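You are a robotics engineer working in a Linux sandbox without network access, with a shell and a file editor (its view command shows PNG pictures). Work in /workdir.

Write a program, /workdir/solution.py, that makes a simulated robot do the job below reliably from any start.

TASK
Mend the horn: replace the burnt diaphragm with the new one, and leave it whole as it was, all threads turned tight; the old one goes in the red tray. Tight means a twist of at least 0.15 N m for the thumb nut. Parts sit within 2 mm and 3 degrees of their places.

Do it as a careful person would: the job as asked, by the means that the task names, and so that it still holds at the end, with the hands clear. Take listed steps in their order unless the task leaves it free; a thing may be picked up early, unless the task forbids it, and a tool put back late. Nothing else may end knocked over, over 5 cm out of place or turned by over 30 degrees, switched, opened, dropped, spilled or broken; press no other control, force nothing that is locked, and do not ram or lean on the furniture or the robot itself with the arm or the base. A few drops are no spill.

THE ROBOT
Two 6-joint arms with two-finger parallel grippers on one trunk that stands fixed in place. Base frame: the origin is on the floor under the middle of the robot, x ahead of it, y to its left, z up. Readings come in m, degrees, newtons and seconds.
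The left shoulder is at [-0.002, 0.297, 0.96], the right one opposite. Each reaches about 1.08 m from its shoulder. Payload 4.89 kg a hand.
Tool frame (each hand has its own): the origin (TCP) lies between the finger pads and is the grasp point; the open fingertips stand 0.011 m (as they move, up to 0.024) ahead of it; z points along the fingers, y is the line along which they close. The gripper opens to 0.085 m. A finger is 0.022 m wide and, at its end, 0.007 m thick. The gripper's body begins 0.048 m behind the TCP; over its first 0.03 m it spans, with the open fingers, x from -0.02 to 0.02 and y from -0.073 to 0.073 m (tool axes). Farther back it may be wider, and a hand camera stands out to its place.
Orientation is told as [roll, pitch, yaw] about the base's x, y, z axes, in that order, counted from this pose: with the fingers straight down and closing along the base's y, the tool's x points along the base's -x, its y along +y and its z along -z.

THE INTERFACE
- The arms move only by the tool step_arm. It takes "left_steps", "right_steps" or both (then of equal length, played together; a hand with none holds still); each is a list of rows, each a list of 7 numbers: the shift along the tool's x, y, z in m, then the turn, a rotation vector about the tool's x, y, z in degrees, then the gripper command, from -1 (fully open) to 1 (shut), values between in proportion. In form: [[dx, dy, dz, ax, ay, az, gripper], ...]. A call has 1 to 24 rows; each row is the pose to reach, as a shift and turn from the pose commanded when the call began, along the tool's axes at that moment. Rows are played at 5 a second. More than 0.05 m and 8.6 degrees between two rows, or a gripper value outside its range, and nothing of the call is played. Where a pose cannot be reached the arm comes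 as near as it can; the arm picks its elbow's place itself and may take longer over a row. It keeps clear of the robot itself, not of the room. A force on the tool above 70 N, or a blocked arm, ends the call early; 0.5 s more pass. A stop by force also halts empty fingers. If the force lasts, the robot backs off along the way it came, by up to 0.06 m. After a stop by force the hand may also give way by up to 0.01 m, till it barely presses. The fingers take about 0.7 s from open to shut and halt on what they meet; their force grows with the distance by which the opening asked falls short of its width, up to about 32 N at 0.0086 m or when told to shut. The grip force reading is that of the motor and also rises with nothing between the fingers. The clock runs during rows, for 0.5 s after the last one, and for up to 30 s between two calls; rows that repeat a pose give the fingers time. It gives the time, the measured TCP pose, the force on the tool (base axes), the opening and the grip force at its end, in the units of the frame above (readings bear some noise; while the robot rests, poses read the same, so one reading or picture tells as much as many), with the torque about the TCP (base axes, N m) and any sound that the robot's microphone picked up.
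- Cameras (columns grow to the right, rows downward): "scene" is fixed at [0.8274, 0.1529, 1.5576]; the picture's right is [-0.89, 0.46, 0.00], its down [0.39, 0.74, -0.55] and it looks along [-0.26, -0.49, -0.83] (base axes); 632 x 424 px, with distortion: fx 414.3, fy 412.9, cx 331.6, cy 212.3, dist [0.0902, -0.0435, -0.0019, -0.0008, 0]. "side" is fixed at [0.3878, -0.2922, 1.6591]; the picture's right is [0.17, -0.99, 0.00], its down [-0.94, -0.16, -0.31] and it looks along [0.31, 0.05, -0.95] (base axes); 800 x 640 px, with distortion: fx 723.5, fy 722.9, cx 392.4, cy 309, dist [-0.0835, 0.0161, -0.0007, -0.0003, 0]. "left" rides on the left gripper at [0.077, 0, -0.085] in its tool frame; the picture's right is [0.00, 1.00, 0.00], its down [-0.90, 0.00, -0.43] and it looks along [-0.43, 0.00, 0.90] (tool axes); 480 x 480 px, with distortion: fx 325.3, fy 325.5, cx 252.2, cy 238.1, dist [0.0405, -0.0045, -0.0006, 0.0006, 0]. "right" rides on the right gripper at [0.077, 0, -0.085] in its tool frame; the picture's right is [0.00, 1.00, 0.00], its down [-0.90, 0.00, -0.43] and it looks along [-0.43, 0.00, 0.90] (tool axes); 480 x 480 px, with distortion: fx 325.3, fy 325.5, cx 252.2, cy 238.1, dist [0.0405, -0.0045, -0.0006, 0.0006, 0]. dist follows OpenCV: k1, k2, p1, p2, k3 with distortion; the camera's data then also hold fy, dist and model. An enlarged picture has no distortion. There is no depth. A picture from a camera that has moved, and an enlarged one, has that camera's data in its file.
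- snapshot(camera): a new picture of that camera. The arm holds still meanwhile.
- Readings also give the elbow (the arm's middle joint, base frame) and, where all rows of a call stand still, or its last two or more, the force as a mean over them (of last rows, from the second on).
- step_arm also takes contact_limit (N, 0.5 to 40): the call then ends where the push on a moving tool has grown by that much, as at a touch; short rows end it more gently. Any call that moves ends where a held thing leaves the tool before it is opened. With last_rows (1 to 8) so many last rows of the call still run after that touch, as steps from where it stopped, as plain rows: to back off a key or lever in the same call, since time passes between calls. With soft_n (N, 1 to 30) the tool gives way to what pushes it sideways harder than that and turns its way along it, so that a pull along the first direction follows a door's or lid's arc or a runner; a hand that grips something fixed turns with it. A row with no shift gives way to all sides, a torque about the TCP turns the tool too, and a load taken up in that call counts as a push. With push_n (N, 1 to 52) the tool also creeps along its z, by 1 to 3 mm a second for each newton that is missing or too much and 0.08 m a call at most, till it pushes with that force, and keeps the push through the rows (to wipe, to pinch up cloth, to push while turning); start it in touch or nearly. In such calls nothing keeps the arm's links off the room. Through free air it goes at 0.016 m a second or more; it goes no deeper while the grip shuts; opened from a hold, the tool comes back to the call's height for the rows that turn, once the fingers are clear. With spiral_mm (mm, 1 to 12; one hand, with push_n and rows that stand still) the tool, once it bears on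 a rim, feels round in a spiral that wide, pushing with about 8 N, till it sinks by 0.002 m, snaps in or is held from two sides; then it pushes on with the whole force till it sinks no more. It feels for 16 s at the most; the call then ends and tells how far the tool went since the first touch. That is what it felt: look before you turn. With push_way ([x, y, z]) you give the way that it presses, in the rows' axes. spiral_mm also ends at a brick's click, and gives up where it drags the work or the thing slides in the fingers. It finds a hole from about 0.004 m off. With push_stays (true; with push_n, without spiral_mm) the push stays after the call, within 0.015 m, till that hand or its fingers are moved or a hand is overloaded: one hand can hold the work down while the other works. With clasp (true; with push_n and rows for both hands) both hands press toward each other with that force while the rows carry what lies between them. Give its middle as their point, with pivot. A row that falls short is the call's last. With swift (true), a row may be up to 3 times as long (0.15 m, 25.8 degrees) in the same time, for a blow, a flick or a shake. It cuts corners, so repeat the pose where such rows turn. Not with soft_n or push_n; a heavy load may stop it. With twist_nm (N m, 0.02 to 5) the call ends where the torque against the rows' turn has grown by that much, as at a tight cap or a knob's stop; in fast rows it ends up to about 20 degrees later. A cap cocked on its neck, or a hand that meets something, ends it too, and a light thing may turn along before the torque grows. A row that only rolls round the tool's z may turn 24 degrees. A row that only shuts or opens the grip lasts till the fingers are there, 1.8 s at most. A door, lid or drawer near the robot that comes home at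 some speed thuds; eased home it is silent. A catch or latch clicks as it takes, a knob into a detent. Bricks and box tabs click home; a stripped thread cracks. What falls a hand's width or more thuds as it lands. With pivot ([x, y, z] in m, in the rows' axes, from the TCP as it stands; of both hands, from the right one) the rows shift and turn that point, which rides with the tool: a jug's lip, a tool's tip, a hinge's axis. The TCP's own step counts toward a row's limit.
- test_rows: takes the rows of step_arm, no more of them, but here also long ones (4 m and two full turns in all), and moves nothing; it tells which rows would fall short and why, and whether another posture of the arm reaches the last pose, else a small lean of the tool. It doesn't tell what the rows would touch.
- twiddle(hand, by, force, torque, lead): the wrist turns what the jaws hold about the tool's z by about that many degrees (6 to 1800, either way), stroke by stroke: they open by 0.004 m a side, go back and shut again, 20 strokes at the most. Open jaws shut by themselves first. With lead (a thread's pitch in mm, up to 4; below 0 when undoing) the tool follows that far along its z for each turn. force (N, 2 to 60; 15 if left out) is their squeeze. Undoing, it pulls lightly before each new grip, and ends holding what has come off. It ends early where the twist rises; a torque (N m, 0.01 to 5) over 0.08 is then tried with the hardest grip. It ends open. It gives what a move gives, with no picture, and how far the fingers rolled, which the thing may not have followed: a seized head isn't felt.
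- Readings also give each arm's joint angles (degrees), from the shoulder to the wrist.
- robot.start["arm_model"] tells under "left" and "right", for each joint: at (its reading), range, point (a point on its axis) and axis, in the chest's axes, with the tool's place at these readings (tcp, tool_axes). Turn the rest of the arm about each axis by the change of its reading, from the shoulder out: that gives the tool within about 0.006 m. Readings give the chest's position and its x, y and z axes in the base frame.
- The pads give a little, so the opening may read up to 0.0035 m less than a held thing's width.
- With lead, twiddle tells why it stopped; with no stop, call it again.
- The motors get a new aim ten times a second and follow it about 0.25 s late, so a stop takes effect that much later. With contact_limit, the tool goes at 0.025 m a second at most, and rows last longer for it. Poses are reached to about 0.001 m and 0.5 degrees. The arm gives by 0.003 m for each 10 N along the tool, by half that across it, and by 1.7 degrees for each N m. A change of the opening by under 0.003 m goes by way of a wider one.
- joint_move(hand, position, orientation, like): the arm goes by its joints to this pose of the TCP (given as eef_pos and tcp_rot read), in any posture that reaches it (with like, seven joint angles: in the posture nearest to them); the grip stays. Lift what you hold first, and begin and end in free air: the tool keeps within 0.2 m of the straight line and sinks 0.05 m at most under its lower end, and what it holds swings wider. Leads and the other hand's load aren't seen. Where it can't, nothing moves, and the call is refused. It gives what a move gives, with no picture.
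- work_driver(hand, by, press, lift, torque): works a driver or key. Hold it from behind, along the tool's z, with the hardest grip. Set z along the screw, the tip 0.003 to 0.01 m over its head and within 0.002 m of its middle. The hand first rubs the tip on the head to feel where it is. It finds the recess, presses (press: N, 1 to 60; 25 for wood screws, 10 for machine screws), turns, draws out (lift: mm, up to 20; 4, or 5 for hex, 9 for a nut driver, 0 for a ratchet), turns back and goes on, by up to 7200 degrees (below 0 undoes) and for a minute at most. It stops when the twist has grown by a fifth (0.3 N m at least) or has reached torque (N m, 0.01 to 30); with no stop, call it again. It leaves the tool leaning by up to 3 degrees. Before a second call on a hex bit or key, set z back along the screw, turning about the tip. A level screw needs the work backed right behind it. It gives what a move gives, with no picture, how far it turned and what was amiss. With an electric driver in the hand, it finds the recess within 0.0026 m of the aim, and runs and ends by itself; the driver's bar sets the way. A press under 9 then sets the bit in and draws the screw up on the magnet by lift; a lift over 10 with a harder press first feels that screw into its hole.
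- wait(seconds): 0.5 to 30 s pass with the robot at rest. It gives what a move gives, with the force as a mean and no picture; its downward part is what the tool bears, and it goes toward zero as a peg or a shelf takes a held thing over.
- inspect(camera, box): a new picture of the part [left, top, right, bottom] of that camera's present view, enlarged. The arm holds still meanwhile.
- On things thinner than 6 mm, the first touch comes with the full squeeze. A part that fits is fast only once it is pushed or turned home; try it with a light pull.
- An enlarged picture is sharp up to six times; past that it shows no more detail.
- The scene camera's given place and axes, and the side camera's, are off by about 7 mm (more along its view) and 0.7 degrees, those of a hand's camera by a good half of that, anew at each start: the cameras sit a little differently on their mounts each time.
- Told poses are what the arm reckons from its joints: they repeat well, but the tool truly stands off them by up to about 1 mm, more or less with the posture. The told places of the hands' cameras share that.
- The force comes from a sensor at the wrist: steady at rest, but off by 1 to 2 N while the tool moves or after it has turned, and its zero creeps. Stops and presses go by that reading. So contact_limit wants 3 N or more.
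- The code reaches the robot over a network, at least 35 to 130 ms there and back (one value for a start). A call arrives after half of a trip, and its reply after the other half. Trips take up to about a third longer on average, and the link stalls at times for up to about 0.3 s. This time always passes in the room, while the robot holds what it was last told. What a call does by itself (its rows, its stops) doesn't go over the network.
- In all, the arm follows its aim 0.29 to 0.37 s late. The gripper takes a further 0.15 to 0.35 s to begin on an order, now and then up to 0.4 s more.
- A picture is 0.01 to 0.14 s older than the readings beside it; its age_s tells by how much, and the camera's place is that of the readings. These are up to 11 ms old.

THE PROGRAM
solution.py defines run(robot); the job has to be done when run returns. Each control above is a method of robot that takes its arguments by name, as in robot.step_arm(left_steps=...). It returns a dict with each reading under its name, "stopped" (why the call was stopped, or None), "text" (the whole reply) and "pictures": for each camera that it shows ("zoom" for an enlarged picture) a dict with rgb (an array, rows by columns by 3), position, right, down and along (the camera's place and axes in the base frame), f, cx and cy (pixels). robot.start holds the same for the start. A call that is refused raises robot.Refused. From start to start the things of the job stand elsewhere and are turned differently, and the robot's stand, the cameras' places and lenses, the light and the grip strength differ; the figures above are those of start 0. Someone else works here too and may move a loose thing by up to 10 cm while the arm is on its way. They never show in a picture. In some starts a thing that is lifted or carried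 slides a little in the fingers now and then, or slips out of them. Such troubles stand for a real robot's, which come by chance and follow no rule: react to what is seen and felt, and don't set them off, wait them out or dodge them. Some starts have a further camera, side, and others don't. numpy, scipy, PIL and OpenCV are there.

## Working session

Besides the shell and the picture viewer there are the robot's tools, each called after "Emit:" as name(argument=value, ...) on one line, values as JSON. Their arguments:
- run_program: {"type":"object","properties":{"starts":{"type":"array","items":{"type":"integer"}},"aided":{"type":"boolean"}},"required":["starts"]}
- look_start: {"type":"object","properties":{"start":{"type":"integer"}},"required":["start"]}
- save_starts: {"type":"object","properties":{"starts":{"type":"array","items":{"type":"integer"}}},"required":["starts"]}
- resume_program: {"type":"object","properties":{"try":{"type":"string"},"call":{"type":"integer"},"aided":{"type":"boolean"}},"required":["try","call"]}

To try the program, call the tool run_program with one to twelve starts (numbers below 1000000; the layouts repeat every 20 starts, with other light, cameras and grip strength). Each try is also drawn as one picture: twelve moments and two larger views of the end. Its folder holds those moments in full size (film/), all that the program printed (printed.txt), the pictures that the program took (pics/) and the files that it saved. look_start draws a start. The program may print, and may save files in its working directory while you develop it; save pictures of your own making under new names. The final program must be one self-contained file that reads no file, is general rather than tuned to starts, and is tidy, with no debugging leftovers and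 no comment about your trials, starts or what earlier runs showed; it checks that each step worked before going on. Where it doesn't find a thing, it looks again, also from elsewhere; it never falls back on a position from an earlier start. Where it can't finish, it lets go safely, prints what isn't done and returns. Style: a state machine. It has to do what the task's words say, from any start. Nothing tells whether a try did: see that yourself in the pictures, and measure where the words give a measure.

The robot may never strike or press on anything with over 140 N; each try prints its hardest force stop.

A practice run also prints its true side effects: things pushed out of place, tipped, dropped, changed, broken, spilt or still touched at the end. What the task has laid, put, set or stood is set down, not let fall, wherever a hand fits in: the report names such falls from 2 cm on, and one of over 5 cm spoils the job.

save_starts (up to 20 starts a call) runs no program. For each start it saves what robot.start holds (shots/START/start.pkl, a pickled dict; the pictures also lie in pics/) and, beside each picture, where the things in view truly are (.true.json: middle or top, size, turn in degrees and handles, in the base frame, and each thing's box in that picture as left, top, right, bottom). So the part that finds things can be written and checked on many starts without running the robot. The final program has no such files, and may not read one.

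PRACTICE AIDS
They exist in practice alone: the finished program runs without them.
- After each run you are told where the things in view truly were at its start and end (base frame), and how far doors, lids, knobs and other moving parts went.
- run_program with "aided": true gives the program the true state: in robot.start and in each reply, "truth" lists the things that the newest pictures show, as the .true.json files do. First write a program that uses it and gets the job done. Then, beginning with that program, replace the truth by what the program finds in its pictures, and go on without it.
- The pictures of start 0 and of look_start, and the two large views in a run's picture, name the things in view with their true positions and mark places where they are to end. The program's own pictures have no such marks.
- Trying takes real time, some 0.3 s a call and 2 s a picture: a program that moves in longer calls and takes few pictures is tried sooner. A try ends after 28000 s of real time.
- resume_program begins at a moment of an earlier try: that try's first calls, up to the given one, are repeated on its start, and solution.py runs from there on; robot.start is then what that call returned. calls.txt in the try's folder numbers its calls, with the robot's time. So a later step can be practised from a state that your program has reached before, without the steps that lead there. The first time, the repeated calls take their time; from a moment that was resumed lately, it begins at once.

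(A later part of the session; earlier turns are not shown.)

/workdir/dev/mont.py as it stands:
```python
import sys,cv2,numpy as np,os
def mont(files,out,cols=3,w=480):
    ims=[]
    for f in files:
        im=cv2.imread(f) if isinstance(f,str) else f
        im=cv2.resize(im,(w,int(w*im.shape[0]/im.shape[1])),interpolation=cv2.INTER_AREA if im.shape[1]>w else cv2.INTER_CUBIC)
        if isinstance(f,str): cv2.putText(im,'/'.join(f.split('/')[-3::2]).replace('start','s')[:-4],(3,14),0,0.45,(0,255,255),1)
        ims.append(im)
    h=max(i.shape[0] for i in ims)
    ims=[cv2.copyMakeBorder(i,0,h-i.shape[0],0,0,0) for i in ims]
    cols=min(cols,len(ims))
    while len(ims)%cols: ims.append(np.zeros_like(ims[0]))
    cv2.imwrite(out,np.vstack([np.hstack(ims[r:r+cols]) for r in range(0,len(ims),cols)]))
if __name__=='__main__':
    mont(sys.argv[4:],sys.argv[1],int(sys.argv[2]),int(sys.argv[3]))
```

```bash
cd /workdir
cat > dev/part_vision.py <<'E'
MM = 0.001
UP = np.array([0.0, 0.0, 1.0])
FINGERS_DOWN = np.diag([-1.0, 1.0, -1.0])


def turn(vector_deg):
    return Rotation.from_rotvec(np.asarray(vector_deg, float), degrees=True).as_matrix()


def turn_z(deg):
    return turn([0.0, 0.0, deg])


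class Pose:
    """A place p and axes R (columns); a @ b is b, given in a's axes, in the outer frame."""

    def __init__(self, p, R=np.eye(3)):
        self.p, self.R = np.array(p, float), np.array(R, float)

    def __matmul__(self, other):
        return Pose(self.p + self.R @ other.p, self.R @ other.R)

    def inverse(self):
        return Pose(-self.R.T @ self.p, self.R.T)

    def apply(self, points):
        return np.asarray(points) @ self.R.T + self.p


class View:
    def __init__(self, picture, mount=np.zeros(6)):
        self.rgb = cv2.GaussianBlur(picture["rgb"].astype(np.float32), (0, 0), 0.8)
        axes = np.column_stack([picture[k] for k in ("right", "down", "along")])
        self.told = Pose(picture["position"], Rotation.from_matrix(axes).as_matrix())
        self.f = np.array([picture["f"], picture.get("fy", picture["f"])])
        self.c = np.array([picture["cx"], picture["cy"]])
        self.dist = np.array(picture.get("dist", np.zeros(5)), float)
        self.set_mount(mount)

    def set_mount(self, mount):
        self.camera = self.told @ Pose(mount[:3] * MM, turn(mount[3:]))

    def project(self, points):
        q = (np.asarray(points) - self.camera.p) @ self.camera.R
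        x, y = q[..., 0] / q[..., 2], q[..., 1] / q[..., 2]
        k1, k2, p1, p2, k3 = self.dist
        r2 = x * x + y * y
        k = 1 + r2 * (k1 + r2 * (k2 + r2 * k3))
        xd = x * k + 2 * p1 * x * y + p2 * (r2 + 2 * x * x)
        yd = y * k + p1 * (r2 + 2 * y * y) + 2 * p2 * x * y
        return np.stack([xd, yd], -1) * self.f + self.c

    def sample(self, px):
        px = px.astype(np.float32)
        return cv2.remap(self.rgb, px[..., 0], px[..., 1], cv2.INTER_LINEAR, borderMode=cv2.BORDER_REPLICATE)
E
cat > dev/vt.py <<'E'
import numpy as np, cv2, json, glob, pickle
from scipy.spatial.transform import Rotation
from scipy.optimize import least_squares
exec(open('/workdir/dev/part_vision.py').read())
def load(f):
    d=json.load(open(f.replace('.png','.json'))); d['rgb']=cv2.imread(f)[...,::-1].copy(); return d
E
cat > dev/geo.py <<'E'
import sys; sys.path.insert(0,'dev')
from vt import *
from mont import mont
# bundle: mount + poses + dims on start-0 close-ups
D=dict(cov_r=51,cov_t=4,boss_r=28,boss_h=18,hole_r=3.3,stud_x=42,nut_r=11.7,nut_hole=3.3,nut_h=32,plate_r=52,rec_r=23.5,stud_r=2.,stud_h=18,dia_r=23,dia_in=19,dia_h=14,base_r=78,base_h=6,plate_h=63.,
  hx=688,hy=-218,hyaw=-73,dx=744,dy=-60,cx=600.5,cy=-80,cyaw=-73,nx=620.3,ny=-360.2,bench=720.)
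def rings(tag,d):
    H=Pose(np.array([d['hx'],d['hy'],d['bench']])*MM,turn_z(d['hyaw'])); C=Pose(np.array([d['cx'],d['cy'],d['bench']])*MM,turn_z(d['cyaw']))
    X=Pose(np.array([d['dx'],d['dy'],d['bench']])*MM); N=Pose(np.array([d['nx'],d['ny'],d['bench']])*MM)
    P=d['plate_h']; o=[]
    for t in tag.split():
        if t=='on': o+=[(H,0,P+d['cov_t'],d['cov_r'],'far'),(H,0,P+d['boss_h'],d['boss_r'],'near'),(H,0,d['base_h'],d['base_r'],'near')]
        if t=='nuts': o+=[(H,s*d['stud_x'],P+d['cov_t']+d['nut_h'],r,'all') for s in(1,-1) for r in (d['nut_r'],d['nut_hole'])]
        if t=='plate': o+=[(H,0,P,d['plate_r'],'all')]
        if t=='studs': o+=[(H,s*d['stud_x'],P+d['stud_h'],d['stud_r'],'all') for s in(1,-1)]
        if t=='rec': o+=[(H,0,P,d['rec_r'],'far')]
        if t=='old': o+=[(H,0,P-5+d['dia_h'],d['dia_r'],'all')]
        if t=='dia': o+=[(X,0,d['dia_h'],d['dia_r'],'all'),(X,0,d['dia_h'],d['dia_in'],'all')]
        if t=='cover': o+=[(C,0,d['cov_t'],d['cov_r'],'far'),(C,0,0,d['cov_r'],'near'),(C,0,d['boss_h'],d['boss_r'],'near')]+[(C,s*d['stud_x'],d['cov_t'],d['hole_r'],'all') for s in(1,-1)]
        if t=='nut': o+=[(N,0,d['nut_h'],d['nut_r'],'all'),(N,0,d['nut_h'],d['nut_hole'],'all')]
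    return o
S=[('002_start0/pics/007_zoom','on nuts'),('002_start0/pics/011_zoom','on nuts'),('002_start0/pics/018_zoom','dia'),('002_start0/pics/021_zoom','dia'),('004_start0/pics/045_zoom','on studs'),
('005_start0/pics/067_zoom','plate old studs'),('006_start0/pics/069_zoom','plate old studs'),('006_start0/pics/072_zoom','plate old studs'),('006_start0/pics/095_zoom','plate rec studs'),('006_start0/pics/098_zoom','plate rec studs'),('006_start0/pics/064_zoom','cover'),('007_start0/pics/175_zoom','cover'),('007_start0/pics/251_zoom','nut'),('003_start0/pics/004_right','on nuts')]
V=[View(load('runs/'+f+'.png')) for f,_ in S]
a=np.linspace(0,2*np.pi,60,endpoint=False); U=np.stack([np.cos(a),np.sin(a),0*a],1); T=np.stack([-np.sin(a),np.cos(a),0*a],1)
def pts(r): return r[0].apply((U*r[3]+[r[1],0,r[2]])*MM)
keys=list(D); x=np.r_[np.zeros(6),[D[k] for k in keys]]; x0=x.copy()
sig=np.r_[[4]*3,[.5]*3,[3]*len(keys)]
for k in('plate_h','nut_h','bench'): sig[6+keys.index(k)]=0.05
for w in (4,3,2,1.5,1,0.7,0.5,0.5):
    d=dict(zip(keys,x[6:])); obs=[]
    for i,(v,(f,tag)) in enumerate(zip(V,S)):
        v.set_mount(x[:6])
        for j,r in enumerate(rings(tag,d)):
            P=pts(r); u=v.project(P); t=v.project(P+T@r[0].R.T*1e-4)-u; n=np.stack([t[:,1],-t[:,0]],1); n/=np.linalg.norm(n,axis=1)[:,None]
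            sc=v.f[0]*MM/((P-v.camera.p)@v.camera.R[:,2]); face=np.sum((U@r[0].R.T)*(v.camera.p-P),1)>0
            s=np.linspace(-1,1,41)[None]*(min(w,r[3]*.8 if w<3 else w)*sc[:,None]+1); q=u[:,None]+s[...,None]*n[:,None]
            g=np.linalg.norm(v.sample(q+n[:,None])-v.sample(q-n[:,None]),axis=2); k=g.argmax(1); ii=np.arange(60)
            ok=(k>0)&(k<40)&(g.max(1)>8)&(u>3).all(1)&(u<477).all(1)&{'all':True,'near':face,'far':~face}[r[4]]
            obs.append((i,j,ok,q[ii,k],n,sc))
    def res(x):
        d=dict(zip(keys,x[6:])); RR=[rings(t,d) for _,t in S]
        for v in V: v.set_mount(x[:6])
        return np.concatenate([(np.sum((V[i].project(pts(RR[i][j]))-q)*n,1)/sc)[ok] for i,j,ok,q,n,sc in obs]+[(x-x0)/sig*0.1])
    r=least_squares(res,x,loss='cauchy',f_scale=max(0.1,w/5)); x=r.x
    print(w,np.median(abs(r.fun)).round(3),x[:6].round(2))
d=dict(zip(keys,x[6:])); print({k:round(float(v),2) for k,v in d.items()})
ims=[]
for v,(f,tag) in zip(V,S):
    v.set_mount(x[:6]); im=v.rgb[...,::-1].astype(np.uint8).copy()
    for r in rings(tag,d):
        for u in v.project(pts(r)): cv2.circle(im,(int(round(u[0])),int(round(u[1]))),1,(0,0,255),-1)
    ims.append(im)
mont([ims[i] for i in (1,2,6,8,10,12)],'pics/m.png',3,440)
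E
python3 dev/geo.py
```

```text
4 0.827 [ -1.38   2.02 -10.88  -0.03  -0.38  -0.15]
3 0.283 [-3.32  1.67 -9.7   0.21 -0.08 -0.55]
2 0.154 [-3.73  1.37 -9.47  0.21  0.01 -0.57]
1.5 0.137 [-3.68  1.39 -9.38  0.21  0.   -0.57]
1 0.125 [-3.72  1.45 -9.51  0.22  0.02 -0.6 ]
0.7 0.107 [-3.77  1.45 -9.58  0.21  0.03 -0.61]
0.5 0.102 [-3.79  1.38 -9.56  0.21  0.03 -0.6 ]
0.5 0.108 [-3.79  1.4  -9.53  0.21  0.04 -0.59]
{'cov_r': 52.07, 'cov_t': 3.75, 'boss_r': 28.06, 'boss_h': 20.4, 'hole_r': 3.45, 'stud_x': 42.13, 'nut_r': 11.08, 'nut_hole': 3.21, 'nut_h': 32.16, 'plate_r': 52.04, 'rec_r': 23.46, 'stud_r': 2.24, 'stud_h': 20.44, 'dia_r': 22.97, 'dia_in': 21.0, 'dia_h': 13.96, 'base_r': 78.35, 'base_h': 6.08, 'plate_h': 63.07, 'hx': 688.19, 'hy': -217.28, 'hyaw': -72.91, 'dx': 743.81, 'dy': -61.4, 'cx': 601.72, 'cy': -79.74, 'cyaw': -72.56, 'nx': 620.07, 'ny': -359.49, 'bench': 720.96}
```

View /workdir/pics/m.png

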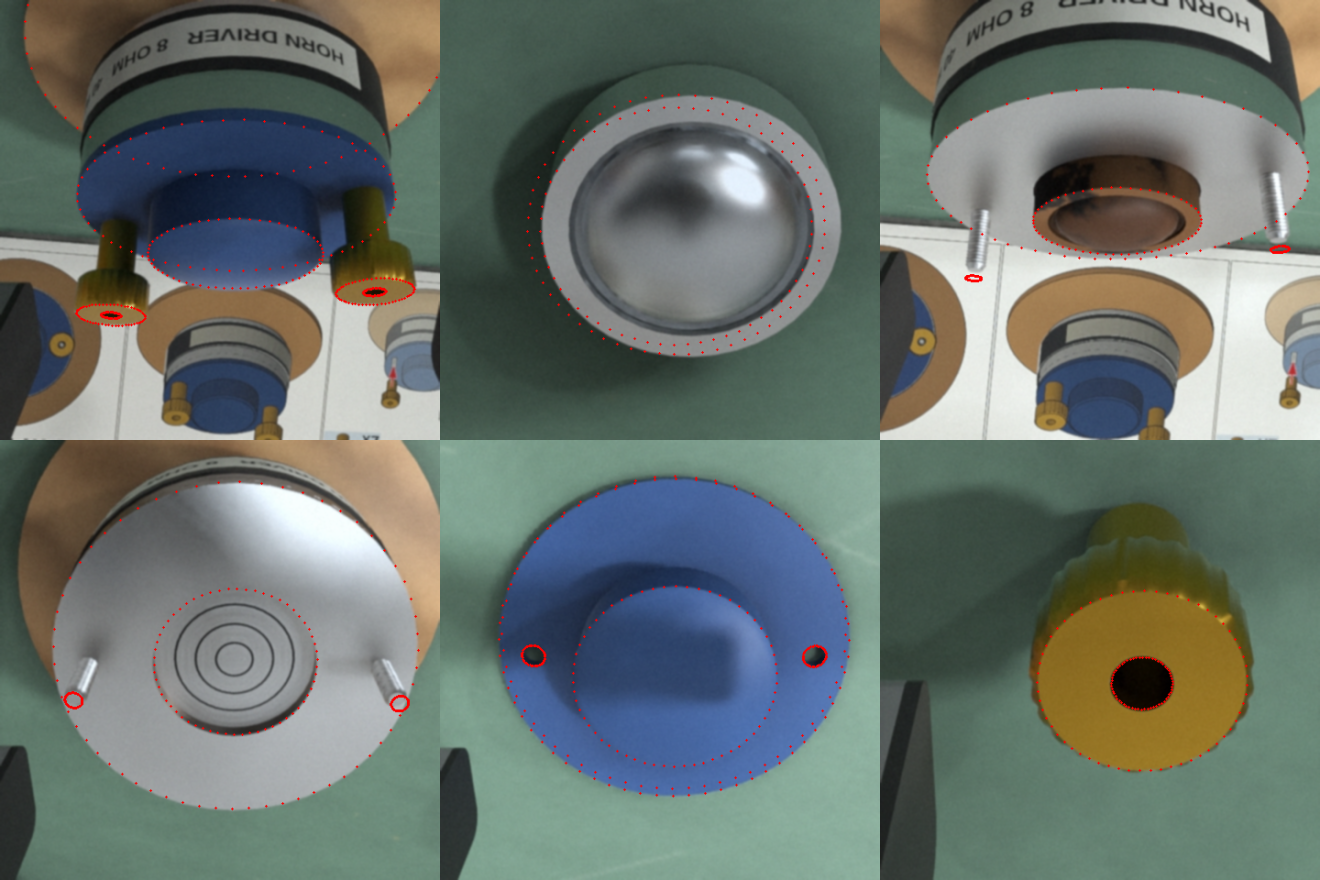

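```bash
cd /workdir; python3 - <<'E'
s=open('dev/geo.py').read()
s=s.replace("x0=x.copy()","x[:6]=[-3.79,1.4,-9.53,.21,.04,-.59]\nfor k,v in dict(cov_r=52,boss_h=20.4,nut_r=11.1,hx=688.2,hy=-217.3,dx=744,dy=-59.5,cx=601.7,cy=-79.7,nx=620.1,ny=-359.5,bench=720.9,dia_in=18.7,stud_h=18,stud_r=1.8).items(): x[6+keys.index(k)]=v\nx0=x.copy()")
s=s.replace("(4,3,2,1.5,1,0.7,0.5,0.5)","(1.2,1,0.7,0.5,0.4,0.4)")
s=s.replace("if t=='dia': o+=","if t=='dia': o+=[(X,0,0,d['dia_r'],'near')]+")
s=s.replace("(N,0,d['nut_h'],d['nut_r'],'all'),","(N,0,d['nut_h'],d['nut_r'],'all'),(N,0,0,d['shank'],'tip'),").replace("bench=720.)","bench=720.,shank=6.)")
s=s.replace("{'all':True,","{'all':True,'tip':np.sum((U@r[0].R.T)*(v.camera.p-P),1)>0.6*np.linalg.norm((v.camera.p-P)[:,:2],axis=1),")
s=s.replace("mont([ims[i] for i in (1,2,6,8,10,12)],'pics/m.png',3,440)","mont([ims[2],ims[3],ims[12],ims[6][170:330,330:490],ims[7][20:180,180:340],ims[4][170:330,330:480]],'pics/m.png',3,400)")
open('dev/geo.py','w').write(s)
E
python3 dev/geo.py; cat > dev/colors.py <<'E'
import sys; sys.path.insert(0,'dev')
from vt import *
for s in range(20):
    d=pickle.load(open(f'shots/{s}/start.pkl','rb'))
    out=[]
    for cam in('scene','side','left','right'):
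        im=cv2.GaussianBlur(d['pictures'][cam]['rgb'].astype(np.float32),(0,0),1)+6
        u=np.log(im[...,0]/im[...,1]); v=np.log(im[...,2]/im[...,1])
        g=(u<-0.12)&(v<-0.04)&(im[...,1]>35)
        o=f'{cam[:2]} g({np.median(u[g]):.2f},{np.median(v[g]):.2f},{np.median(im[...,1][g]):.0f})'
        out.append(o)
    print(s,' '.join(out),{k:round(v['f']) for k,v in d['pictures'].items()}, d['pictures']['left']['rgb'].shape)
E
python3 dev/colors.py
```

```text
1.2 0.115 [-3.64  1.35 -9.72  0.21 -0.01 -0.59]
1 0.118 [-3.72  1.36 -9.72  0.21  0.01 -0.6 ]
0.7 0.106 [-3.73  1.31 -9.73  0.2   0.01 -0.59]
0.5 0.098 [-3.72  1.28 -9.73  0.19  0.01 -0.58]
0.4 0.097 [-3.73  1.28 -9.65  0.19  0.01 -0.58]
0.4 0.093 [-3.74  1.27 -9.58  0.19  0.02 -0.58]
{'cov_r': 52.1, 'cov_t': 3.75, 'boss_r': 28.08, 'boss_h': 20.39, 'hole_r': 3.46, 'stud_x': 42.11, 'nut_r': 11.07, 'nut_hole': 3.24, 'nut_h': 32.15, 'plate_r': 52.07, 'rec_r': 23.46, 'stud_r': 2.03, 'stud_h': 18.02, 'dia_r': 23.03, 'dia_in': 19.0, 'dia_h': 13.92, 'base_r': 78.41, 'base_h': 6.1, 'plate_h': 63.07, 'hx': 688.21, 'hy': -217.29, 'hyaw': -72.86, 'dx': 744.06, 'dy': -59.14, 'cx': 601.7, 'cy': -79.75, 'cyaw': -72.57, 'nx': 620.06, 'ny': -359.5, 'bench': 720.92, 'shank': 6.46}
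0 sc g(-0.16,-0.21,125) si g(-0.21,-0.13,116) le g(-0.13,-0.20,117) ri g(-0.22,-0.12,131) {'scene': 414, 'right': 325, 'left': 325, 'side': 724} (480, 480, 3)
1 sc g(-0.22,-0.16,137) si g(-0.23,-0.15,167) le g(-0.21,-0.14,154) ri g(-0.24,-0.12,179) {'scene': 569, 'right': 325, 'left': 325, 'side': 696} (480, 480, 3)
2 sc g(-0.21,-0.14,130) si g(-0.25,-0.14,123) le g(-0.24,-0.15,153) ri g(-0.19,-0.16,182) {'scene': 569, 'right': 325, 'left': 325, 'side': 815} (480, 480, 3)
3 sc g(-0.24,-0.12,99) si g(-0.22,-0.12,126) le g(-0.27,-0.12,140) ri g(-0.25,-0.13,129) {'scene': 438, 'right': 325, 'left': 325, 'side': 622} (480, 480, 3)
4 sc g(-0.16,-0.20,142) si g(-0.14,-0.23,148) le g(-0.16,-0.18,144) ri g(-0.17,-0.17,175) {'scene': 492, 'right': 325, 'left': 325, 'side': 815} (480, 480, 3)
5 sc g(-0.20,-0.16,144) si g(-0.18,-0.18,108) le g(-0.21,-0.19,130) ri g(-0.22,-0.15,129) {'scene': 399, 'right': 325, 'left': 325, 'side': 815} (480, 480, 3)
6 sc g(-0.17,-0.18,136) si g(-0.15,-0.19,121) le g(-0.24,-0.14,129) ri g(-0.18,-0.19,154) {'scene': 569, 'right': 325, 'left': 325, 'side': 707} (480, 480, 3)
7 sc g(-0.18,-0.13,186) si g(-0.15,-0.20,155) le g(-0.19,-0.18,153) ri g(-0.19,-0.14,176) {'scene': 510, 'right': 325, 'left': 325, 'side': 789} (480, 480, 3)
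8 sc g(-0.21,-0.14,140) si g(-0.20,-0.19,113) le g(-0.19,-0.18,140) ri g(-0.19,-0.18,144) {'scene': 467, 'right': 325, 'left': 325, 'side': 815} (480, 480, 3)
9 sc g(-0.24,-0.16,115) si g(-0.22,-0.18,131) le g(-0.21,-0.17,131) ri g(-0.23,-0.14,178) {'scene': 446, 'right': 325, 'left': 325, 'side': 765} (480, 480, 3)
10 sc g(-0.17,-0.14,140) si g(-0.18,-0.15,108) le g(-0.21,-0.16,128) ri g(-0.18,-0.18,123) {'scene': 442, 'right': 325, 'left': 325, 'side': 815} (480, 480, 3)
11 sc g(-0.18,-0.18,126) si g(-0.19,-0.13,163) le g(-0.17,-0.17,154) ri g(-0.21,-0.15,133) {'scene': 569, 'right': 325, 'left': 325, 'side': 617} (480, 480, 3)
12 sc g(-0.21,-0.17,131) si g(-0.22,-0.13,176) le g(-0.20,-0.15,159) ri g(-0.19,-0.17,181) {'scene': 419, 'right': 325, 'left': 325, 'side': 661} (480, 480, 3)
13 sc g(-0.21,-0.12,137) si g(-0.20,-0.18,143) le g(-0.21,-0.16,165) ri g(-0.29,-0.09,178) {'scene': 569, 'right': 325, 'left': 325, 'side': 815} (480, 480, 3)
14 sc g(-0.23,-0.12,126) si g(-0.21,-0.14,123) le g(-0.24,-0.13,174) ri g(-0.21,-0.12,153) {'scene': 465, 'right': 325, 'left': 325, 'side': 815} (480, 480, 3)
15 sc g(-0.20,-0.15,149) si g(-0.24,-0.15,136) le g(-0.22,-0.15,142) ri g(-0.23,-0.12,162) {'scene': 569, 'right': 325, 'left': 325, 'side': 815} (480, 480, 3)
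16 sc g(-0.20,-0.17,118) si g(-0.14,-0.21,142) le g(-0.19,-0.19,158) ri g(-0.21,-0.19,155) {'scene': 569, 'right': 325, 'left': 325, 'side': 700} (480, 480, 3)
17 sc g(-0.14,-0.18,97) si g(-0.13,-0.21,116) le g(-0.19,-0.16,137) ri g(-0.17,-0.18,163) {'scene': 569, 'right': 325, 'left': 325, 'side': 760} (480, 480, 3)
18 sc g(-0.24,-0.12,144) si g(-0.25,-0.10,136) le g(-0.21,-0.13,150) ri g(-0.21,-0.13,169) {'scene': 564, 'right': 325, 'left': 325, 'side': 766} (480, 480, 3)
19 sc g(-0.19,-0.18,124) si g(-0.20,-0.16,140) le g(-0.20,-0.15,135) ri g(-0.20,-0.15,159) {'scene': 569, 'right': 325, 'left': 325, 'side': 815} (480, 480, 3)
```

View /workdir/pics/m.png

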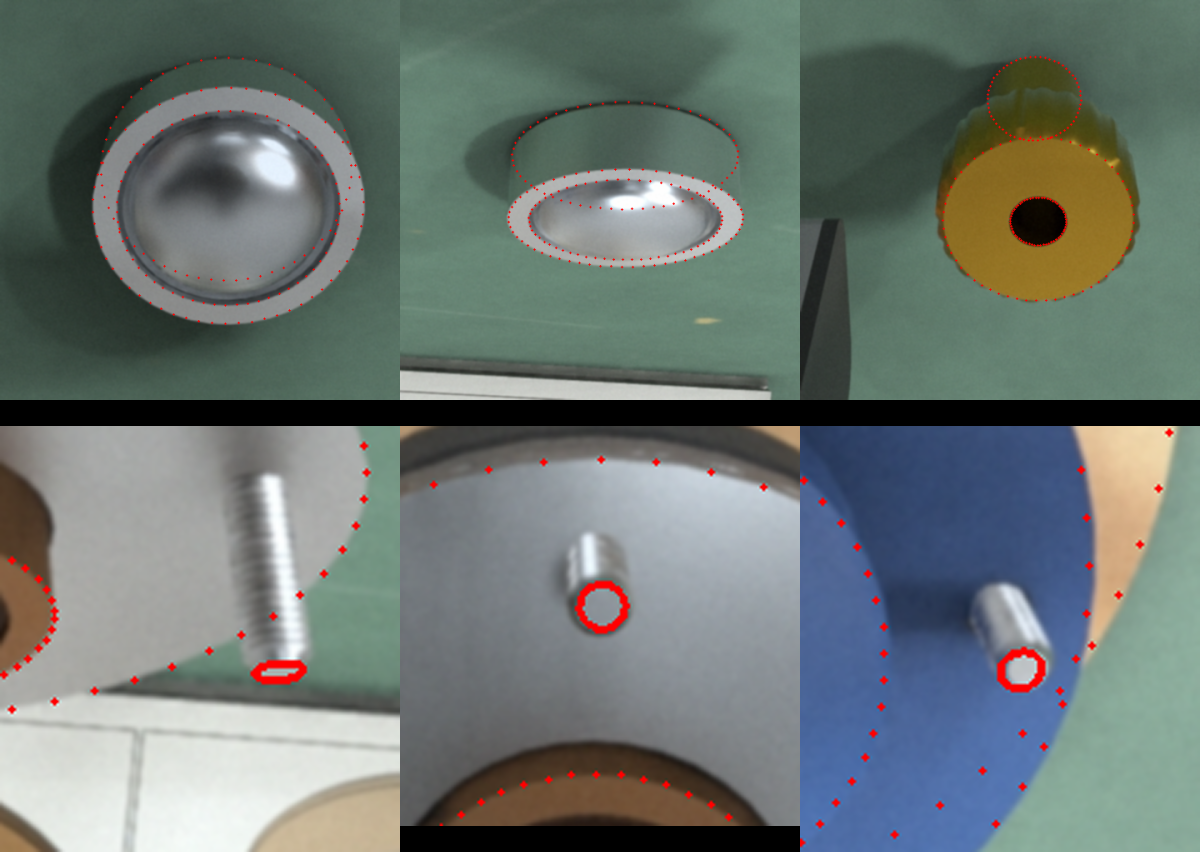

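```bash
cd /workdir
cat > dev/part_head.py <<'E'
"""Mends the horn driver: nuts off, cover off, burnt diaphragm to the tray, new one in, cover on, nuts tight.

One arm does the work, guided by its own hand camera; the other arm is parked.
Poses are in metres and degrees in the base frame; the parts' drawings are in millimetres.
"""
import itertools
from collections import namedtuple

import cv2
import numpy as np
from scipy.optimize import least_squares
from scipy.spatial.transform import Rotation

MM = 0.001
UP = np.array([0.0, 0.0, 1.0])
FINGERS_DOWN = np.diag([-1.0, 1.0, -1.0])


class Setback(Exception):
    """A step did not work and has to be taken up again."""


# ---------------------------------------------------------------- geometry

def turn(vector):
    return Rotation.from_rotvec(np.asarray(vector, float), degrees=True).as_matrix()


def turn_z(angle):
    return turn([0.0, 0.0, angle])


def turn_vector(matrix):
    return Rotation.from_matrix(matrix).as_rotvec(degrees=True)


def wrap(angle, period=360.0):
    return (angle + period / 2) % period - period / 2


def bearing(vector):
    return float(np.degrees(np.arctan2(vector[1], vector[0])))


def heading(angle):
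    return turn_z(angle)[:, 0]


def gap(a, b):
    """Level distance between two points."""
    return float(np.hypot(a[0] - b[0], a[1] - b[1]))


def swing_to(axis):
    """The shortest turn that takes the vertical to this axis."""
    normal = np.cross(UP, axis)
    size = np.linalg.norm(normal)
    return normal / size * np.degrees(np.arctan2(size, axis[2])) if size > 1e-9 else np.array([0.0, 180.0 * (axis[2] < 0), 0.0])


class Pose:
    """A place p with axes R (columns); a @ b takes b from a's axes to the outer frame."""

    def __init__(self, p, R=np.eye(3)):
        self.p, self.R = np.array(p, float), np.array(R, float)

    def __matmul__(self, other):
        return Pose(self.p + self.R @ other.p, self.R @ other.R)

    def inverse(self):
        return Pose(-self.R.T @ self.p, self.R.T)

    def apply(self, points):
        return np.asarray(points) @ self.R.T + self.p

    def shifted(self, vector):
        return Pose(self.p + vector, self.R)

    def raised(self, height):
        return self.shifted(height * UP)

    def turned(self, matrix, pivot):
        return Pose(pivot + matrix @ (self.p - pivot), matrix @ self.R)

    @property
    def tilt(self):
        return float(np.degrees(np.arccos(np.clip(self.R[2, 2], -1, 1))))

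    @property
    def yaw(self):
        return bearing((turn(swing_to(self.R[:, 2])).T @ self.R)[:, 0])


def fingertip(opening):
    """How far the fingertips stand ahead of the TCP at this opening."""
    link = 0.057
    return 0.011 + link * (np.sqrt(1 - (opening / 2 / link - 0.1) ** 2) - 0.766)


E
cat > dev/part_vision.py <<'E'
# ---------------------------------------------------------------- colours

def tints(rgb):
    """Red against blue, and red plus blue against green, both independent of brightness."""
    r, g, b = np.moveaxis(np.log(rgb + 6.0), -1, 0)
    return r - b, r + b - 2 * g


def green(rgb):
    warm, pink = tints(rgb)
    return (pink < -0.18) & (np.abs(warm) < 0.35)


def blue(rgb):
    warm, pink = tints(rgb)
    return (warm < -0.4) & (pink - warm > 0.36)


def brass(rgb):
    warm, pink = tints(rgb)
    return (warm > 0.4) & (pink < -0.38) | (warm > 0.15) & (pink < -0.12) & (rgb[..., 1] > 225)


def brown(rgb):
    warm, pink = tints(rgb)
    return (warm > 0.3) & (pink > -0.45) & (pink < 0.3)


def red(rgb):
    warm, pink = tints(rgb)
    return (warm > 0.4) & (pink > 0.35)


def steel(rgb):
    warm, pink = tints(rgb)
    return (np.abs(warm) < 0.35) & (np.abs(pink) < 0.18) & (rgb.max(-1) > 50)


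def dark(rgb):
    return rgb.max(-1) < 85


def anything(rgb):
    return np.ones(rgb.shape[:-1], bool)


def unlike(*tests):
    return lambda rgb: ~np.any([test(rgb) for test in tests], axis=0)


# ---------------------------------------------------------------- the parts

# A circular edge about the part's z; it shows on the side given, between the colours given.
Rim = namedtuple("Rim", "x z radius inside outside side", defaults=(anything, anything, "all"))
# An upright cylinder that hides what lies behind it.
Solid = namedtuple("Solid", "x foot top radius")
# A ring-shaped patch of one colour at a height, for the rough search.
Patch = namedtuple("Patch", "z inner outer colour")


class Shape:
    """Points along a part's rims, for laying its drawing over a picture."""

    def __init__(self, rims, solids=()):
        self.rims, self.solids = list(rims), list(solids)
        counts = [int(np.clip(2.5 * rim.radius, 20, 90)) for rim in self.rims]
        self.owner = np.repeat(np.arange(len(counts)), counts)
        angle = np.concatenate([np.arange(n) * 2 * np.pi / n for n in counts])
        self.outward = np.column_stack([np.cos(angle), np.sin(angle), 0 * angle])
        x, z, radius = np.array([rim[:3] for rim in self.rims], float)[self.owner].T
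        self.points = (np.column_stack([x, 0 * x, z]) + radius[:, None] * self.outward) * MM
        self.side = np.array([rim.side for rim in self.rims])[self.owner]
        self.size = np.linalg.norm(self.points - self.points.mean(0), axis=1).max()

    def moved(self, x, z):
        return Shape([r._replace(x=r.x + x, z=r.z + z) for r in self.rims],
                     [Solid(s.x + x, s.foot + z, s.top + z, s.radius) for s in self.solids])

    def __add__(self, other):
        return Shape(self.rims + other.rims, self.solids + other.solids)


BENCH_GUESS = 0.72
PLATE_TOP, RECESS_FLOOR, COVER_TOP, STUD_TOP, NUT_HEIGHT = 63, 58, 67, 81, 32
STUDS = (42, -42)
THREAD_PITCH, THREAD_LENGTH = 1.0, 6.6

NUT = Shape([Rim(0, 32, 11.05, brass), Rim(0, 32, 3.25, dark, brass), Rim(0, 0, 6.5)],
            [Solid(0, 20, 32, 12), Solid(0, 0, 20, 6.2)])
COVER_BODY = Shape([Rim(0, 3.8, 52, blue, unlike(blue), "far"), Rim(0, 0, 52, blue, unlike(blue), "near"),
                    Rim(0, 20.4, 28, blue, blue, "near")], [Solid(0, 4, 21, 27.7)])
COVER_HOLES = Shape([Rim(x, 3.8, 3.5, anything, blue) for x in STUDS])
DIAPHRAGM = Shape([Rim(0, 14, 23, unlike(green)), Rim(0, 14, 19, anything, unlike(green))], [Solid(0, 0, 14, 23)])
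PLATE = Shape([Rim(0, PLATE_TOP, 52, steel)])
STUD_TIPS = Shape([Rim(x, STUD_TOP, 2, steel) for x in STUDS])
HORN_CLOSED = COVER_BODY.moved(0, PLATE_TOP)
HORN_WHOLE = HORN_CLOSED + NUT.moved(STUDS[0], COVER_TOP) + NUT.moved(STUDS[1], COVER_TOP)

HORN_PATCHES = [Patch(6, 60, 76, brown), Patch(0, 86, 98, green), Patch(65, 0, 50, unlike(green, brown))]
NUT_PATCHES = [Patch(32, 0, 2.2, dark), Patch(32, 4.5, 10, brass), Patch(32, 20, 26, unlike(brass))]
COVER_PATCHES = [Patch(4, 0, 50, blue), Patch(4, 58, 66, unlike(blue))]
NEW_PATCHES = [Patch(14, 0, 22, steel), Patch(14, 17, 23, steel), Patch(7, 32, 42, unlike(steel, dark))]
OLD_PATCHES = [Patch(14, 0, 22, brown), Patch(7, 32, 42, unlike(brown))]
TRAY_PATCHES = [Patch(15, 0, 56, red), Patch(15, 84, 96, unlike(red))]


# ---------------------------------------------------------------- pictures

class View:
    """A picture with its camera; mount corrects the camera's told place (mm) and axes (degrees)."""

    def __init__(self, picture, mount=np.zeros(6), tool=None, opening=0.0):
        self.rgb = cv2.GaussianBlur(picture["rgb"].astype(np.float32), (0, 0), 0.8)
        axes = np.column_stack([picture[key] for key in ("right", "down", "along")])
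        self.told = Pose(picture["position"], Rotation.from_matrix(axes).as_matrix())
        self.focal = np.array([picture["f"], picture.get("fy", picture["f"])])
        self.centre = np.array([picture["cx"], picture["cy"]])
        self.dist = np.array(picture.get("dist", np.zeros(5)), float)
        self.tool, self.opening = tool, opening
        self.blockers = []
        self.set_mount(mount)

    def set_mount(self, mount):
        self.camera = self.told @ Pose(mount[:3] * MM, turn(mount[3:]))

    def project(self, points):
        q = (np.asarray(points) - self.camera.p) @ self.camera.R
        depth = np.maximum(q[..., 2], 0.01)
        x, y = np.clip(q[..., 0] / depth, -1.5, 1.5), np.clip(q[..., 1] / depth, -1.5, 1.5)
        k1, k2, p1, p2, k3 = self.dist
        r2 = x * x + y * y
        k = 1 + r2 * (k1 + r2 * (k2 + r2 * k3))
        bent = [x * k + 2 * p1 * x * y + p2 * (r2 + 2 * x * x), y * k + p1 * (r2 + 2 * y * y) + 2 * p2 * x * y]
        return np.stack(bent, -1) * self.focal + self.centre

    def scale(self, points):
        """Pixels to the millimetre at these points."""
        return self.focal[0] * MM / ((points - self.camera.p) @ self.camera.R[:, 2])

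    def sample(self, pixels):
        pixels = pixels.astype(np.float32)
        return cv2.remap(self.rgb, pixels[..., 0], pixels[..., 1], cv2.INTER_LINEAR, borderMode=cv2.BORDER_REPLICATE)

    def shows(self, points, blockers=()):
        """Which points lie in the picture, not behind the gripper or a known part."""
        pixels = self.project(points)
        seen = np.all((pixels > 3) & (pixels < np.array(self.rgb.shape[1::-1]) - 4), axis=-1)
        if self.tool is not None:
            tip, half = fingertip(self.opening), self.opening / 2
            for z in np.r_[tip + 0.001, np.arange(0.015, -0.07, -0.007)]:
                x, y, between = self.crossing(points, self.tool, z)
                inner = half - 0.001 if z > -0.045 else -1.0
                outer = half + 0.012 if z > 0.01 else 0.076
                seen &= ~(between & (np.abs(x) < (0.013 if z > -0.01 else 0.023)) & (np.abs(y) > inner) & (np.abs(y) < outer))
        for pose, shape in [*self.blockers, *blockers]:
            for solid in shape.solids:
                for z in np.linspace(solid.foot, solid.top, 4):
                    x, y, between = self.crossing(points, pose, z * MM)
                    seen &= ~(between & (np.hypot(x - solid.x * MM, y) < solid.radius * MM))
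        return seen

    def crossing(self, points, frame, z):
        """Where the sight lines to these points cross the level z of a frame, and whether in front of them."""
        inverse = frame.inverse()
        eye, points = inverse.apply(self.camera.p), inverse.apply(points)
        drop = points[..., 2] - eye[2]
        share = (z - eye[2]) / np.where(np.abs(drop) < 1e-6, 1e-6, drop)
        x, y = (eye[i] + share * (points[..., i] - eye[i]) for i in range(2))
        return x, y, (share > 0) & (share < 0.995)


def level_grid(centre, reach, step):
    """Points on a level square about a centre."""
    ticks = np.arange(-reach, reach + step / 2, step)
    x, y = np.meshgrid(ticks, ticks, indexing="ij")
    return np.stack([x, y, 0 * x], -1) + centre


def rough_search(view, patches, centre, reach, least=0.25):
    """Places within reach of centre, on its level, where the picture shows these patches; best first."""
    largest = max(patch.outer for patch in patches) * MM
    step = max(largest / 40, reach / 250)
    grid = level_grid(centre, reach + largest, step)
    score = np.ones(grid.shape[:2], np.float32)
    for patch in patches:
        points = grid + patch.z * MM * UP
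        seen = view.shows(points)
        radius = np.linalg.norm(level_grid(np.zeros(3), np.ceil(patch.outer * MM / step) * step, step), axis=-1) / MM
        kernel = ((radius >= patch.inner) & (radius <= patch.outer)).astype(np.float32)
        kernel /= max(kernel.sum(), 1)
        hit = seen & patch.colour(view.sample(view.project(points)))
        hits, shown = (cv2.filter2D(m.astype(np.float32), -1, kernel, borderType=cv2.BORDER_CONSTANT) for m in (hit, seen))
        score *= np.maximum(hits, 0) / np.maximum(shown, 0.7)
    score = cv2.GaussianBlur(score, (0, 0), 1.0)
    score[np.linalg.norm(grid - centre, axis=-1) > reach] = 0
    found = []
    while score.max() > least and len(found) < 4:
        point = grid[np.unravel_index(score.argmax(), score.shape)]
        found.append((point, float(score.max())))
        score[np.linalg.norm(grid - point, axis=-1) < largest] = 0
    return found


def tray_outline(view, point):
    """Middle and bearing of the long side of the red tray about this point, or None."""
    grid = level_grid(point, 0.11, MM)
    rim = grid + 0.025 * UP
    mask = (red(view.sample(view.project(rim))) & view.shows(rim)).astype(np.uint8)
    _, labels, stats, _ = cv2.connectedComponentsWithStats(cv2.morphologyEx(mask, cv2.MORPH_OPEN, np.ones((3, 3))))
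    if len(stats) < 2:
        return None
    largest = 1 + stats[1:, cv2.CC_STAT_AREA].argmax()
    corners = cv2.boxPoints(cv2.minAreaRect((grid[labels == largest][:, :2] / MM).astype(np.float32)))
    short, long = sorted([corners[1] - corners[0], corners[2] - corners[1]], key=np.linalg.norm)
    if abs(np.linalg.norm(long) - 120) > 20 or abs(np.linalg.norm(short) - 100) > 20:
        return None
    return Pose([*corners.mean(0) * MM, point[2]], turn_z(bearing(long)))


def visible_points(view, shape, pose):
    points = pose.apply(shape.points)
    near = np.sum(shape.outward @ pose.R.T * (view.camera.p - points), axis=1) > 0
    wanted = (shape.side == "all") | ((shape.side == "near") == near)
    return np.flatnonzero(wanted & view.shows(points, [(pose, shape)]))


def rim_pixels(view, shape, which, places, axes):
    """Pixels of the rim points and the outward normals there, for one or many poses."""
    def project(local):
        return view.project(local @ np.swapaxes(axes, -1, -2) + places[..., None, :])

    points, outward = shape.points[which], shape.outward[which]
    pixels = project(points)
    along = project(points + 1e-4 * np.cross(UP, outward)) - pixels
    normal = np.stack([along[..., 1], -along[..., 0]], -1) / (np.linalg.norm(along, axis=-1, keepdims=True) + 1e-12)
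    sign = np.sign(np.sum(normal * (project(points + 1e-4 * outward) - pixels), axis=-1, keepdims=True))
    return pixels, normal * sign


def edge_evidence(view, shape, which, pixels, normal, span):
    """Contrast across the rims at these pixels (last axis: rim points), and whether the colours are right."""
    inner, outer = view.sample(pixels - span * normal), view.sample(pixels + span * normal)
    contrast = np.linalg.norm(inner - outer, axis=-1)
    inner, outer = view.sample(pixels - (span + 1.5) * normal), view.sample(pixels + (span + 1.5) * normal)
    right = np.zeros(contrast.shape, bool)
    for index, rim in enumerate(shape.rims):
        own = shape.owner[which] == index
        right[:, own] = rim.inside(inner[:, own]) & rim.outside(outer[:, own])
    return contrast, right


def nudged(pose, steps, frame):
    """Places and axes of a pose after steps (shift in mm, turn in degrees) along a frame's axes."""
    steps = np.asarray(steps, float)
    return pose.p + steps[..., :3] @ frame.T * MM, turn(steps[..., 3:] @ frame.T) @ pose.R


def scan(view, shape, pose, ranges, frame=np.eye(3)):
    """The pose on a grid about this one whose rims lie best on edges; ranges: {coordinate: (reach, step)}."""
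    which = visible_points(view, shape, pose)
    if len(which) < 10:
        return pose
    ticks = [np.arange(-ranges[i][0], ranges[i][0] + 1e-6, ranges[i][1]) if i in ranges else [0.0] for i in range(6)]
    steps = np.array(list(itertools.product(*ticks)))
    weight = np.bincount(shape.owner)[shape.owner[which]] ** -0.5
    span = max(1.2, 0.4 * float(view.scale(pose.p)))
    scores = []
    for batch in np.array_split(steps, 1 + len(steps) // 1000):
        pixels, normal = rim_pixels(view, shape, which, *nudged(pose, batch, frame))
        contrast, right = edge_evidence(view, shape, which, pixels, normal, span)
        scores.append((right * contrast / (contrast + 25)) @ weight)
    return Pose(*nudged(pose, steps[np.concatenate(scores).argmax()], frame))


def find_edges(view, shape, pose, width):
    """For each visible rim point the edge within width (mm) of it: point, pixel, normal, scale, found."""
    which = visible_points(view, shape, pose)
    if not len(which):
        return which, np.zeros((0, 2)), np.zeros((0, 2)), np.zeros(0), np.zeros(0, bool)
    pixels, normal = rim_pixels(view, shape, which, pose.p, pose.R)
    scale = view.scale(pose.apply(shape.points[which]))
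    ticks = np.linspace(-1, 1, 25)
    reach = width * scale + 1.0
    contrast, right = edge_evidence(view, shape, which, pixels + (ticks[:, None] * reach)[..., None] * normal, normal, 1.2)
    peak = right[1:-1] & (contrast[1:-1] >= contrast[:-2]) & (contrast[1:-1] >= contrast[2:])
    merit = peak * contrast[1:-1] * np.exp(-ticks[1:-1, None] ** 2)
    best, column = merit.argmax(0) + 1, np.arange(len(which))
    before, top, after = (contrast[best + k, column] for k in (-1, 0, 1))
    shift = ticks[best] + np.clip((after - before) / (2 * (2 * top - before - after) + 1e-6), -1, 1) * (ticks[1] - ticks[0])
    return which, pixels + (shift * reach)[:, None] * normal, normal, scale, merit.max(0) > 5


def fit(views, shape, pose, spread, frame=np.eye(3), mount=None):
    """Lays a shape over the edges in the views; spread tells how far each coordinate may be off.

    Gives the pose and the share of visible rim points that lie on an edge. A mount is refined in place.
    """
    spread = np.maximum(np.r_[spread, [] if mount is None else [3, 3, 3, 0.5, 0.5, 0.5]], 1e-4)
    first_mount = None if mount is None else mount.copy()

    def settle(x):
        if mount is not None:
            mount[:] = first_mount + x[6:]
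            for view in views:
                view.set_mount(mount)
        return Pose(*nudged(pose, x[:6], frame))

    def misses(x):
        points = settle(x).apply(shape.points)
        return np.concatenate([(np.sum((view.project(points[which]) - pixels) * normal, axis=1) / scale)[found]
                               for view, (which, pixels, normal, scale, found) in zip(views, edges)])

    x = np.zeros(len(spread))
    for width in (1.2, 0.8, 0.5, 0.4):
        edges = [find_edges(view, shape, settle(x), width) for view in views]
        for _ in range(3):
            miss = misses(x)
            slope = np.column_stack([(misses(x + 0.01 * unit) - miss) / 0.01 for unit in np.eye(len(x))])
            weight = 1 / (1 + (miss / (0.3 * width)) ** 2) / 0.25 ** 2
            x -= np.linalg.solve(slope.T * weight @ slope + np.diag(spread ** -2), slope.T * weight @ miss + x / spread ** 2)
    visible = sum(len(edge[0]) for edge in edges)
    share = np.sum(np.abs(misses(x)) < 0.3) / max(visible, 0.3 * len(shape.points) * len(views))
    return settle(x), float(share)


def nut_pair(view, horn):
    """The two nuts' tops on the closed horn near this point, or None."""
    found = rough_search(view, NUT_PATCHES, horn + COVER_TOP * MM * UP, 0.075)
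    for (a, _), (b, _) in itertools.combinations(found, 2):
        if abs(gap(a, b) - 0.084) < 0.014:
            return np.array([a, b]) + NUT_HEIGHT * MM * UP
    return None


def calibrate(views, horn):
    """The hand camera's mount and the whole horn's pose from views of it all round, and the quality of the fit."""
    tops = np.array([[x, 0, COVER_TOP + NUT_HEIGHT] for x in STUDS]) * MM
    sightings = []
    for view in views:
        pair = nut_pair(view, horn.p)
        if pair is not None:
            pair = pair if (pair[0] - pair[1]) @ horn.R[:, 0] > 0 else pair[::-1]
            sightings.append((view, view.project(pair), view.scale(pair)[:, None]))
    if len(sightings) < 4:
        return np.zeros(6), horn, 0.0

    def settle(x):
        for view in views:
            view.set_mount(x[:6])
        return Pose(horn.p + x[6:9] * MM, turn_z(x[9]) @ horn.R)

    def misses(x):
        points = settle(x).apply(tops)
        return np.concatenate([((view.project(points) - pixels) / scale).ravel() for view, pixels, scale in sightings]
                              + [0.4 * x[:6] / [4, 4, 8, 0.5, 0.5, 0.5]])

    x = least_squares(misses, np.zeros(10), loss="soft_l1").x
    mount = x[:6].copy()
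    pose, share = fit(views, HORN_WHOLE, settle(x), [5, 5, 5, 0, 0, 3], mount=mount)
    return mount, pose, share


E
cat > dev/vt.py <<'E'
import json, glob, pickle, time
for _p in ('head','vision'): exec(open(f'/workdir/dev/part_{_p}.py').read())
def load(f):
    d=json.load(open(f.replace('.png','.json'))); d['rgb']=cv2.imread(f)[...,::-1].copy(); return d
def overlay(view,*pairs):
    im=view.rgb[...,::-1].astype(np.uint8).copy()
    for shape,pose in pairs:
        w=visible_points(view,shape,pose)
        for u in view.project(pose.apply(shape.points[w])): cv2.circle(im,(int(round(u[0])),int(round(u[1]))),1,(0,0,255),-1)
    return im
E
cat > dev/t1.py <<'E'
import sys; sys.path.insert(0,'dev')
from vt import *
for s in range(20):
    d=pickle.load(open(f'shots/{s}/start.pkl','rb')); T={}
    for f in glob.glob(f'shots/{s}/pics/*.true.json'):
        for t in json.load(open(f))['things']: T[t['name']]=t
    o=str(s); t0=time.time()
    for name,P in(('horn driver',HORN_PATCHES),('new diaphragm',NEW_PATCHES),('red tray',TRAY_PATCHES)):
        o+=' |'+name[:3]
        for cam in('scene','side'):
            r=rough_search(View(d['pictures'][cam]),P,np.array([0.65,0,0.72]),0.75)
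            o+=' '+cam[:2]+':'+','.join(f"{sc:.2f}/{gap(p,T[name]['centre'])*1000:.0f}" if name in T else f"{sc:.2f}@{p[0]:.2f},{p[1]:.2f}" for p,sc in r[:3])
    print(o,round(time.time()-t0,1))
E
python3 dev/t1.py
```

```text
0 |hor sc:0.60/3 si:0.68/12 |new sc:0.84/3,0.55/440,0.42/300 si:0.81/12,0.57/245,0.49/356 |red sc:0.98/5 si:0.96/15 3.0
1 |hor sc:0.54/6 si:0.54/9 |new sc:0.80/9,0.60/407,0.59/482 si:0.80/8,0.58/443,0.53/301 |red sc:0.98@0.85,-0.47 si:0.96@0.86,-0.48 3.1
2 |hor sc:0.51/15 si:0.53/7 |new sc:0.77/11,0.65/136,0.53/133 si:0.63/6,0.59/149,0.54/151 |red sc:0.99@0.83,0.21 si:1.00@0.83,0.22 2.8
3 |hor sc:0.50/17 si:0.60/8 |new sc:0.75/19,0.51/282,0.50/405 si:0.85/4,0.50/144,0.50/264 |red sc:0.96/11 si:0.99/8 3.0
4 |hor sc:0.52/20 si:0.53/4 |new sc:0.77/21,0.59/396,0.59/252 si:0.79/7,0.55/152,0.53/443 |red sc:0.96/20 si:0.57/34 3.2
5 |hor sc:0.49/5 si:0.54/10 |new sc:0.87/9,0.54/518,0.48/290 si:0.58/205,0.57/711,0.56/334 |red sc:0.95/6 si:0.99/11 3.1
6 |hor sc:0.53/4 si:0.51/11 |new sc:0.85/8,0.59/438,0.58/429 si:0.75/9,0.59/740,0.55/399 |red sc:0.97/3 si:0.98/11 3.4
7 |hor sc:0.55/9 si:0.66/8 |new sc:0.91/7,0.56/303,0.55/656 si:0.85/1,0.69/322,0.64/235 |red sc:0.95/8 si:0.97/7 3.0
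8 |hor sc:0.49/16 si:0.44/12 |new sc:0.87/20,0.48/730,0.47/567 si:0.79/12,0.61/398,0.56/559 |red sc:0.98/18 si:0.68/32 3.4
9 |hor sc:0.52/22 si:0.52/8 |new sc:0.75/24,0.53/149,0.53/359 si:0.76/9,0.64/270,0.54/121 |red sc:0.98@0.98,0.06 si:0.99@1.00,0.05 3.4
10 |hor sc:0.51/14 si:0.49/8 |new sc:0.87/13,0.58/949,0.51/786 si:0.65/531,0.57/759,0.55/170 |red sc:0.96/13 si:1.00/9 2.7
11 |hor sc:0.54/13 si:0.48/4 |new sc:0.79/17,0.59/690,0.58/412 si:0.85/4,0.53/542,0.51/559 |red sc:0.98/10 si:0.97/4 2.5
12 |hor sc:0.54/11 si:0.55/6 |new sc:0.74/242,0.73/15,0.61/553 si:0.82/7,0.72/385,0.52/299 |red sc:0.97/7 si:0.97/4 2.5
13 |hor sc:0.55/5 si:0.54/8 |new sc:0.86/3,0.57/444,0.57/297 si:0.64/12,0.61/322,0.60/449 |red sc:0.98@0.87,-0.50 si:0.98@0.87,-0.49 2.8
14 |hor sc:0.48/11 si:0.52/1 |new sc:0.79/11,0.56/380,0.55/331 si:0.78/4,0.71/317,0.56/335 |red sc:0.97/10 si:0.95/1 2.6
15 |hor sc:0.53/30 si: |new sc:0.85/32,0.70/597,0.61/802 si:0.66/3,0.58/586,0.55/332 |red sc:0.97/25 si:0.97/6 2.4
16 |hor sc:0.53/21 si:0.61/3 |new sc:0.66/79,0.57/358,0.53/412 si:0.84/5,0.54/331,0.52/228 |red sc:0.98/15 si:1.00/8 2.4
17 |hor sc:0.54/4 si:0.55/1 |new sc:0.73/9,0.56/422,0.54/556 si:0.82/5,0.59/233,0.57/474 |red sc:0.99@0.85,-0.50 si:0.96@0.85,-0.50 2.8
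18 |hor sc:0.51/14 si:0.50/3 |new sc:0.81/14,0.66/530,0.54/518 si:0.62/560,0.59/496,0.56/598 |red sc:0.99@0.94,-0.41 si:0.99@0.93,-0.43 3.3
19 |hor sc:0.53/10 si:0.53/14 |new sc:0.77/7,0.57/242,0.49/366 si:0.78/14,0.52/272,0.51/414 |red sc:0.96/8 si:0.98/18 3.4
```

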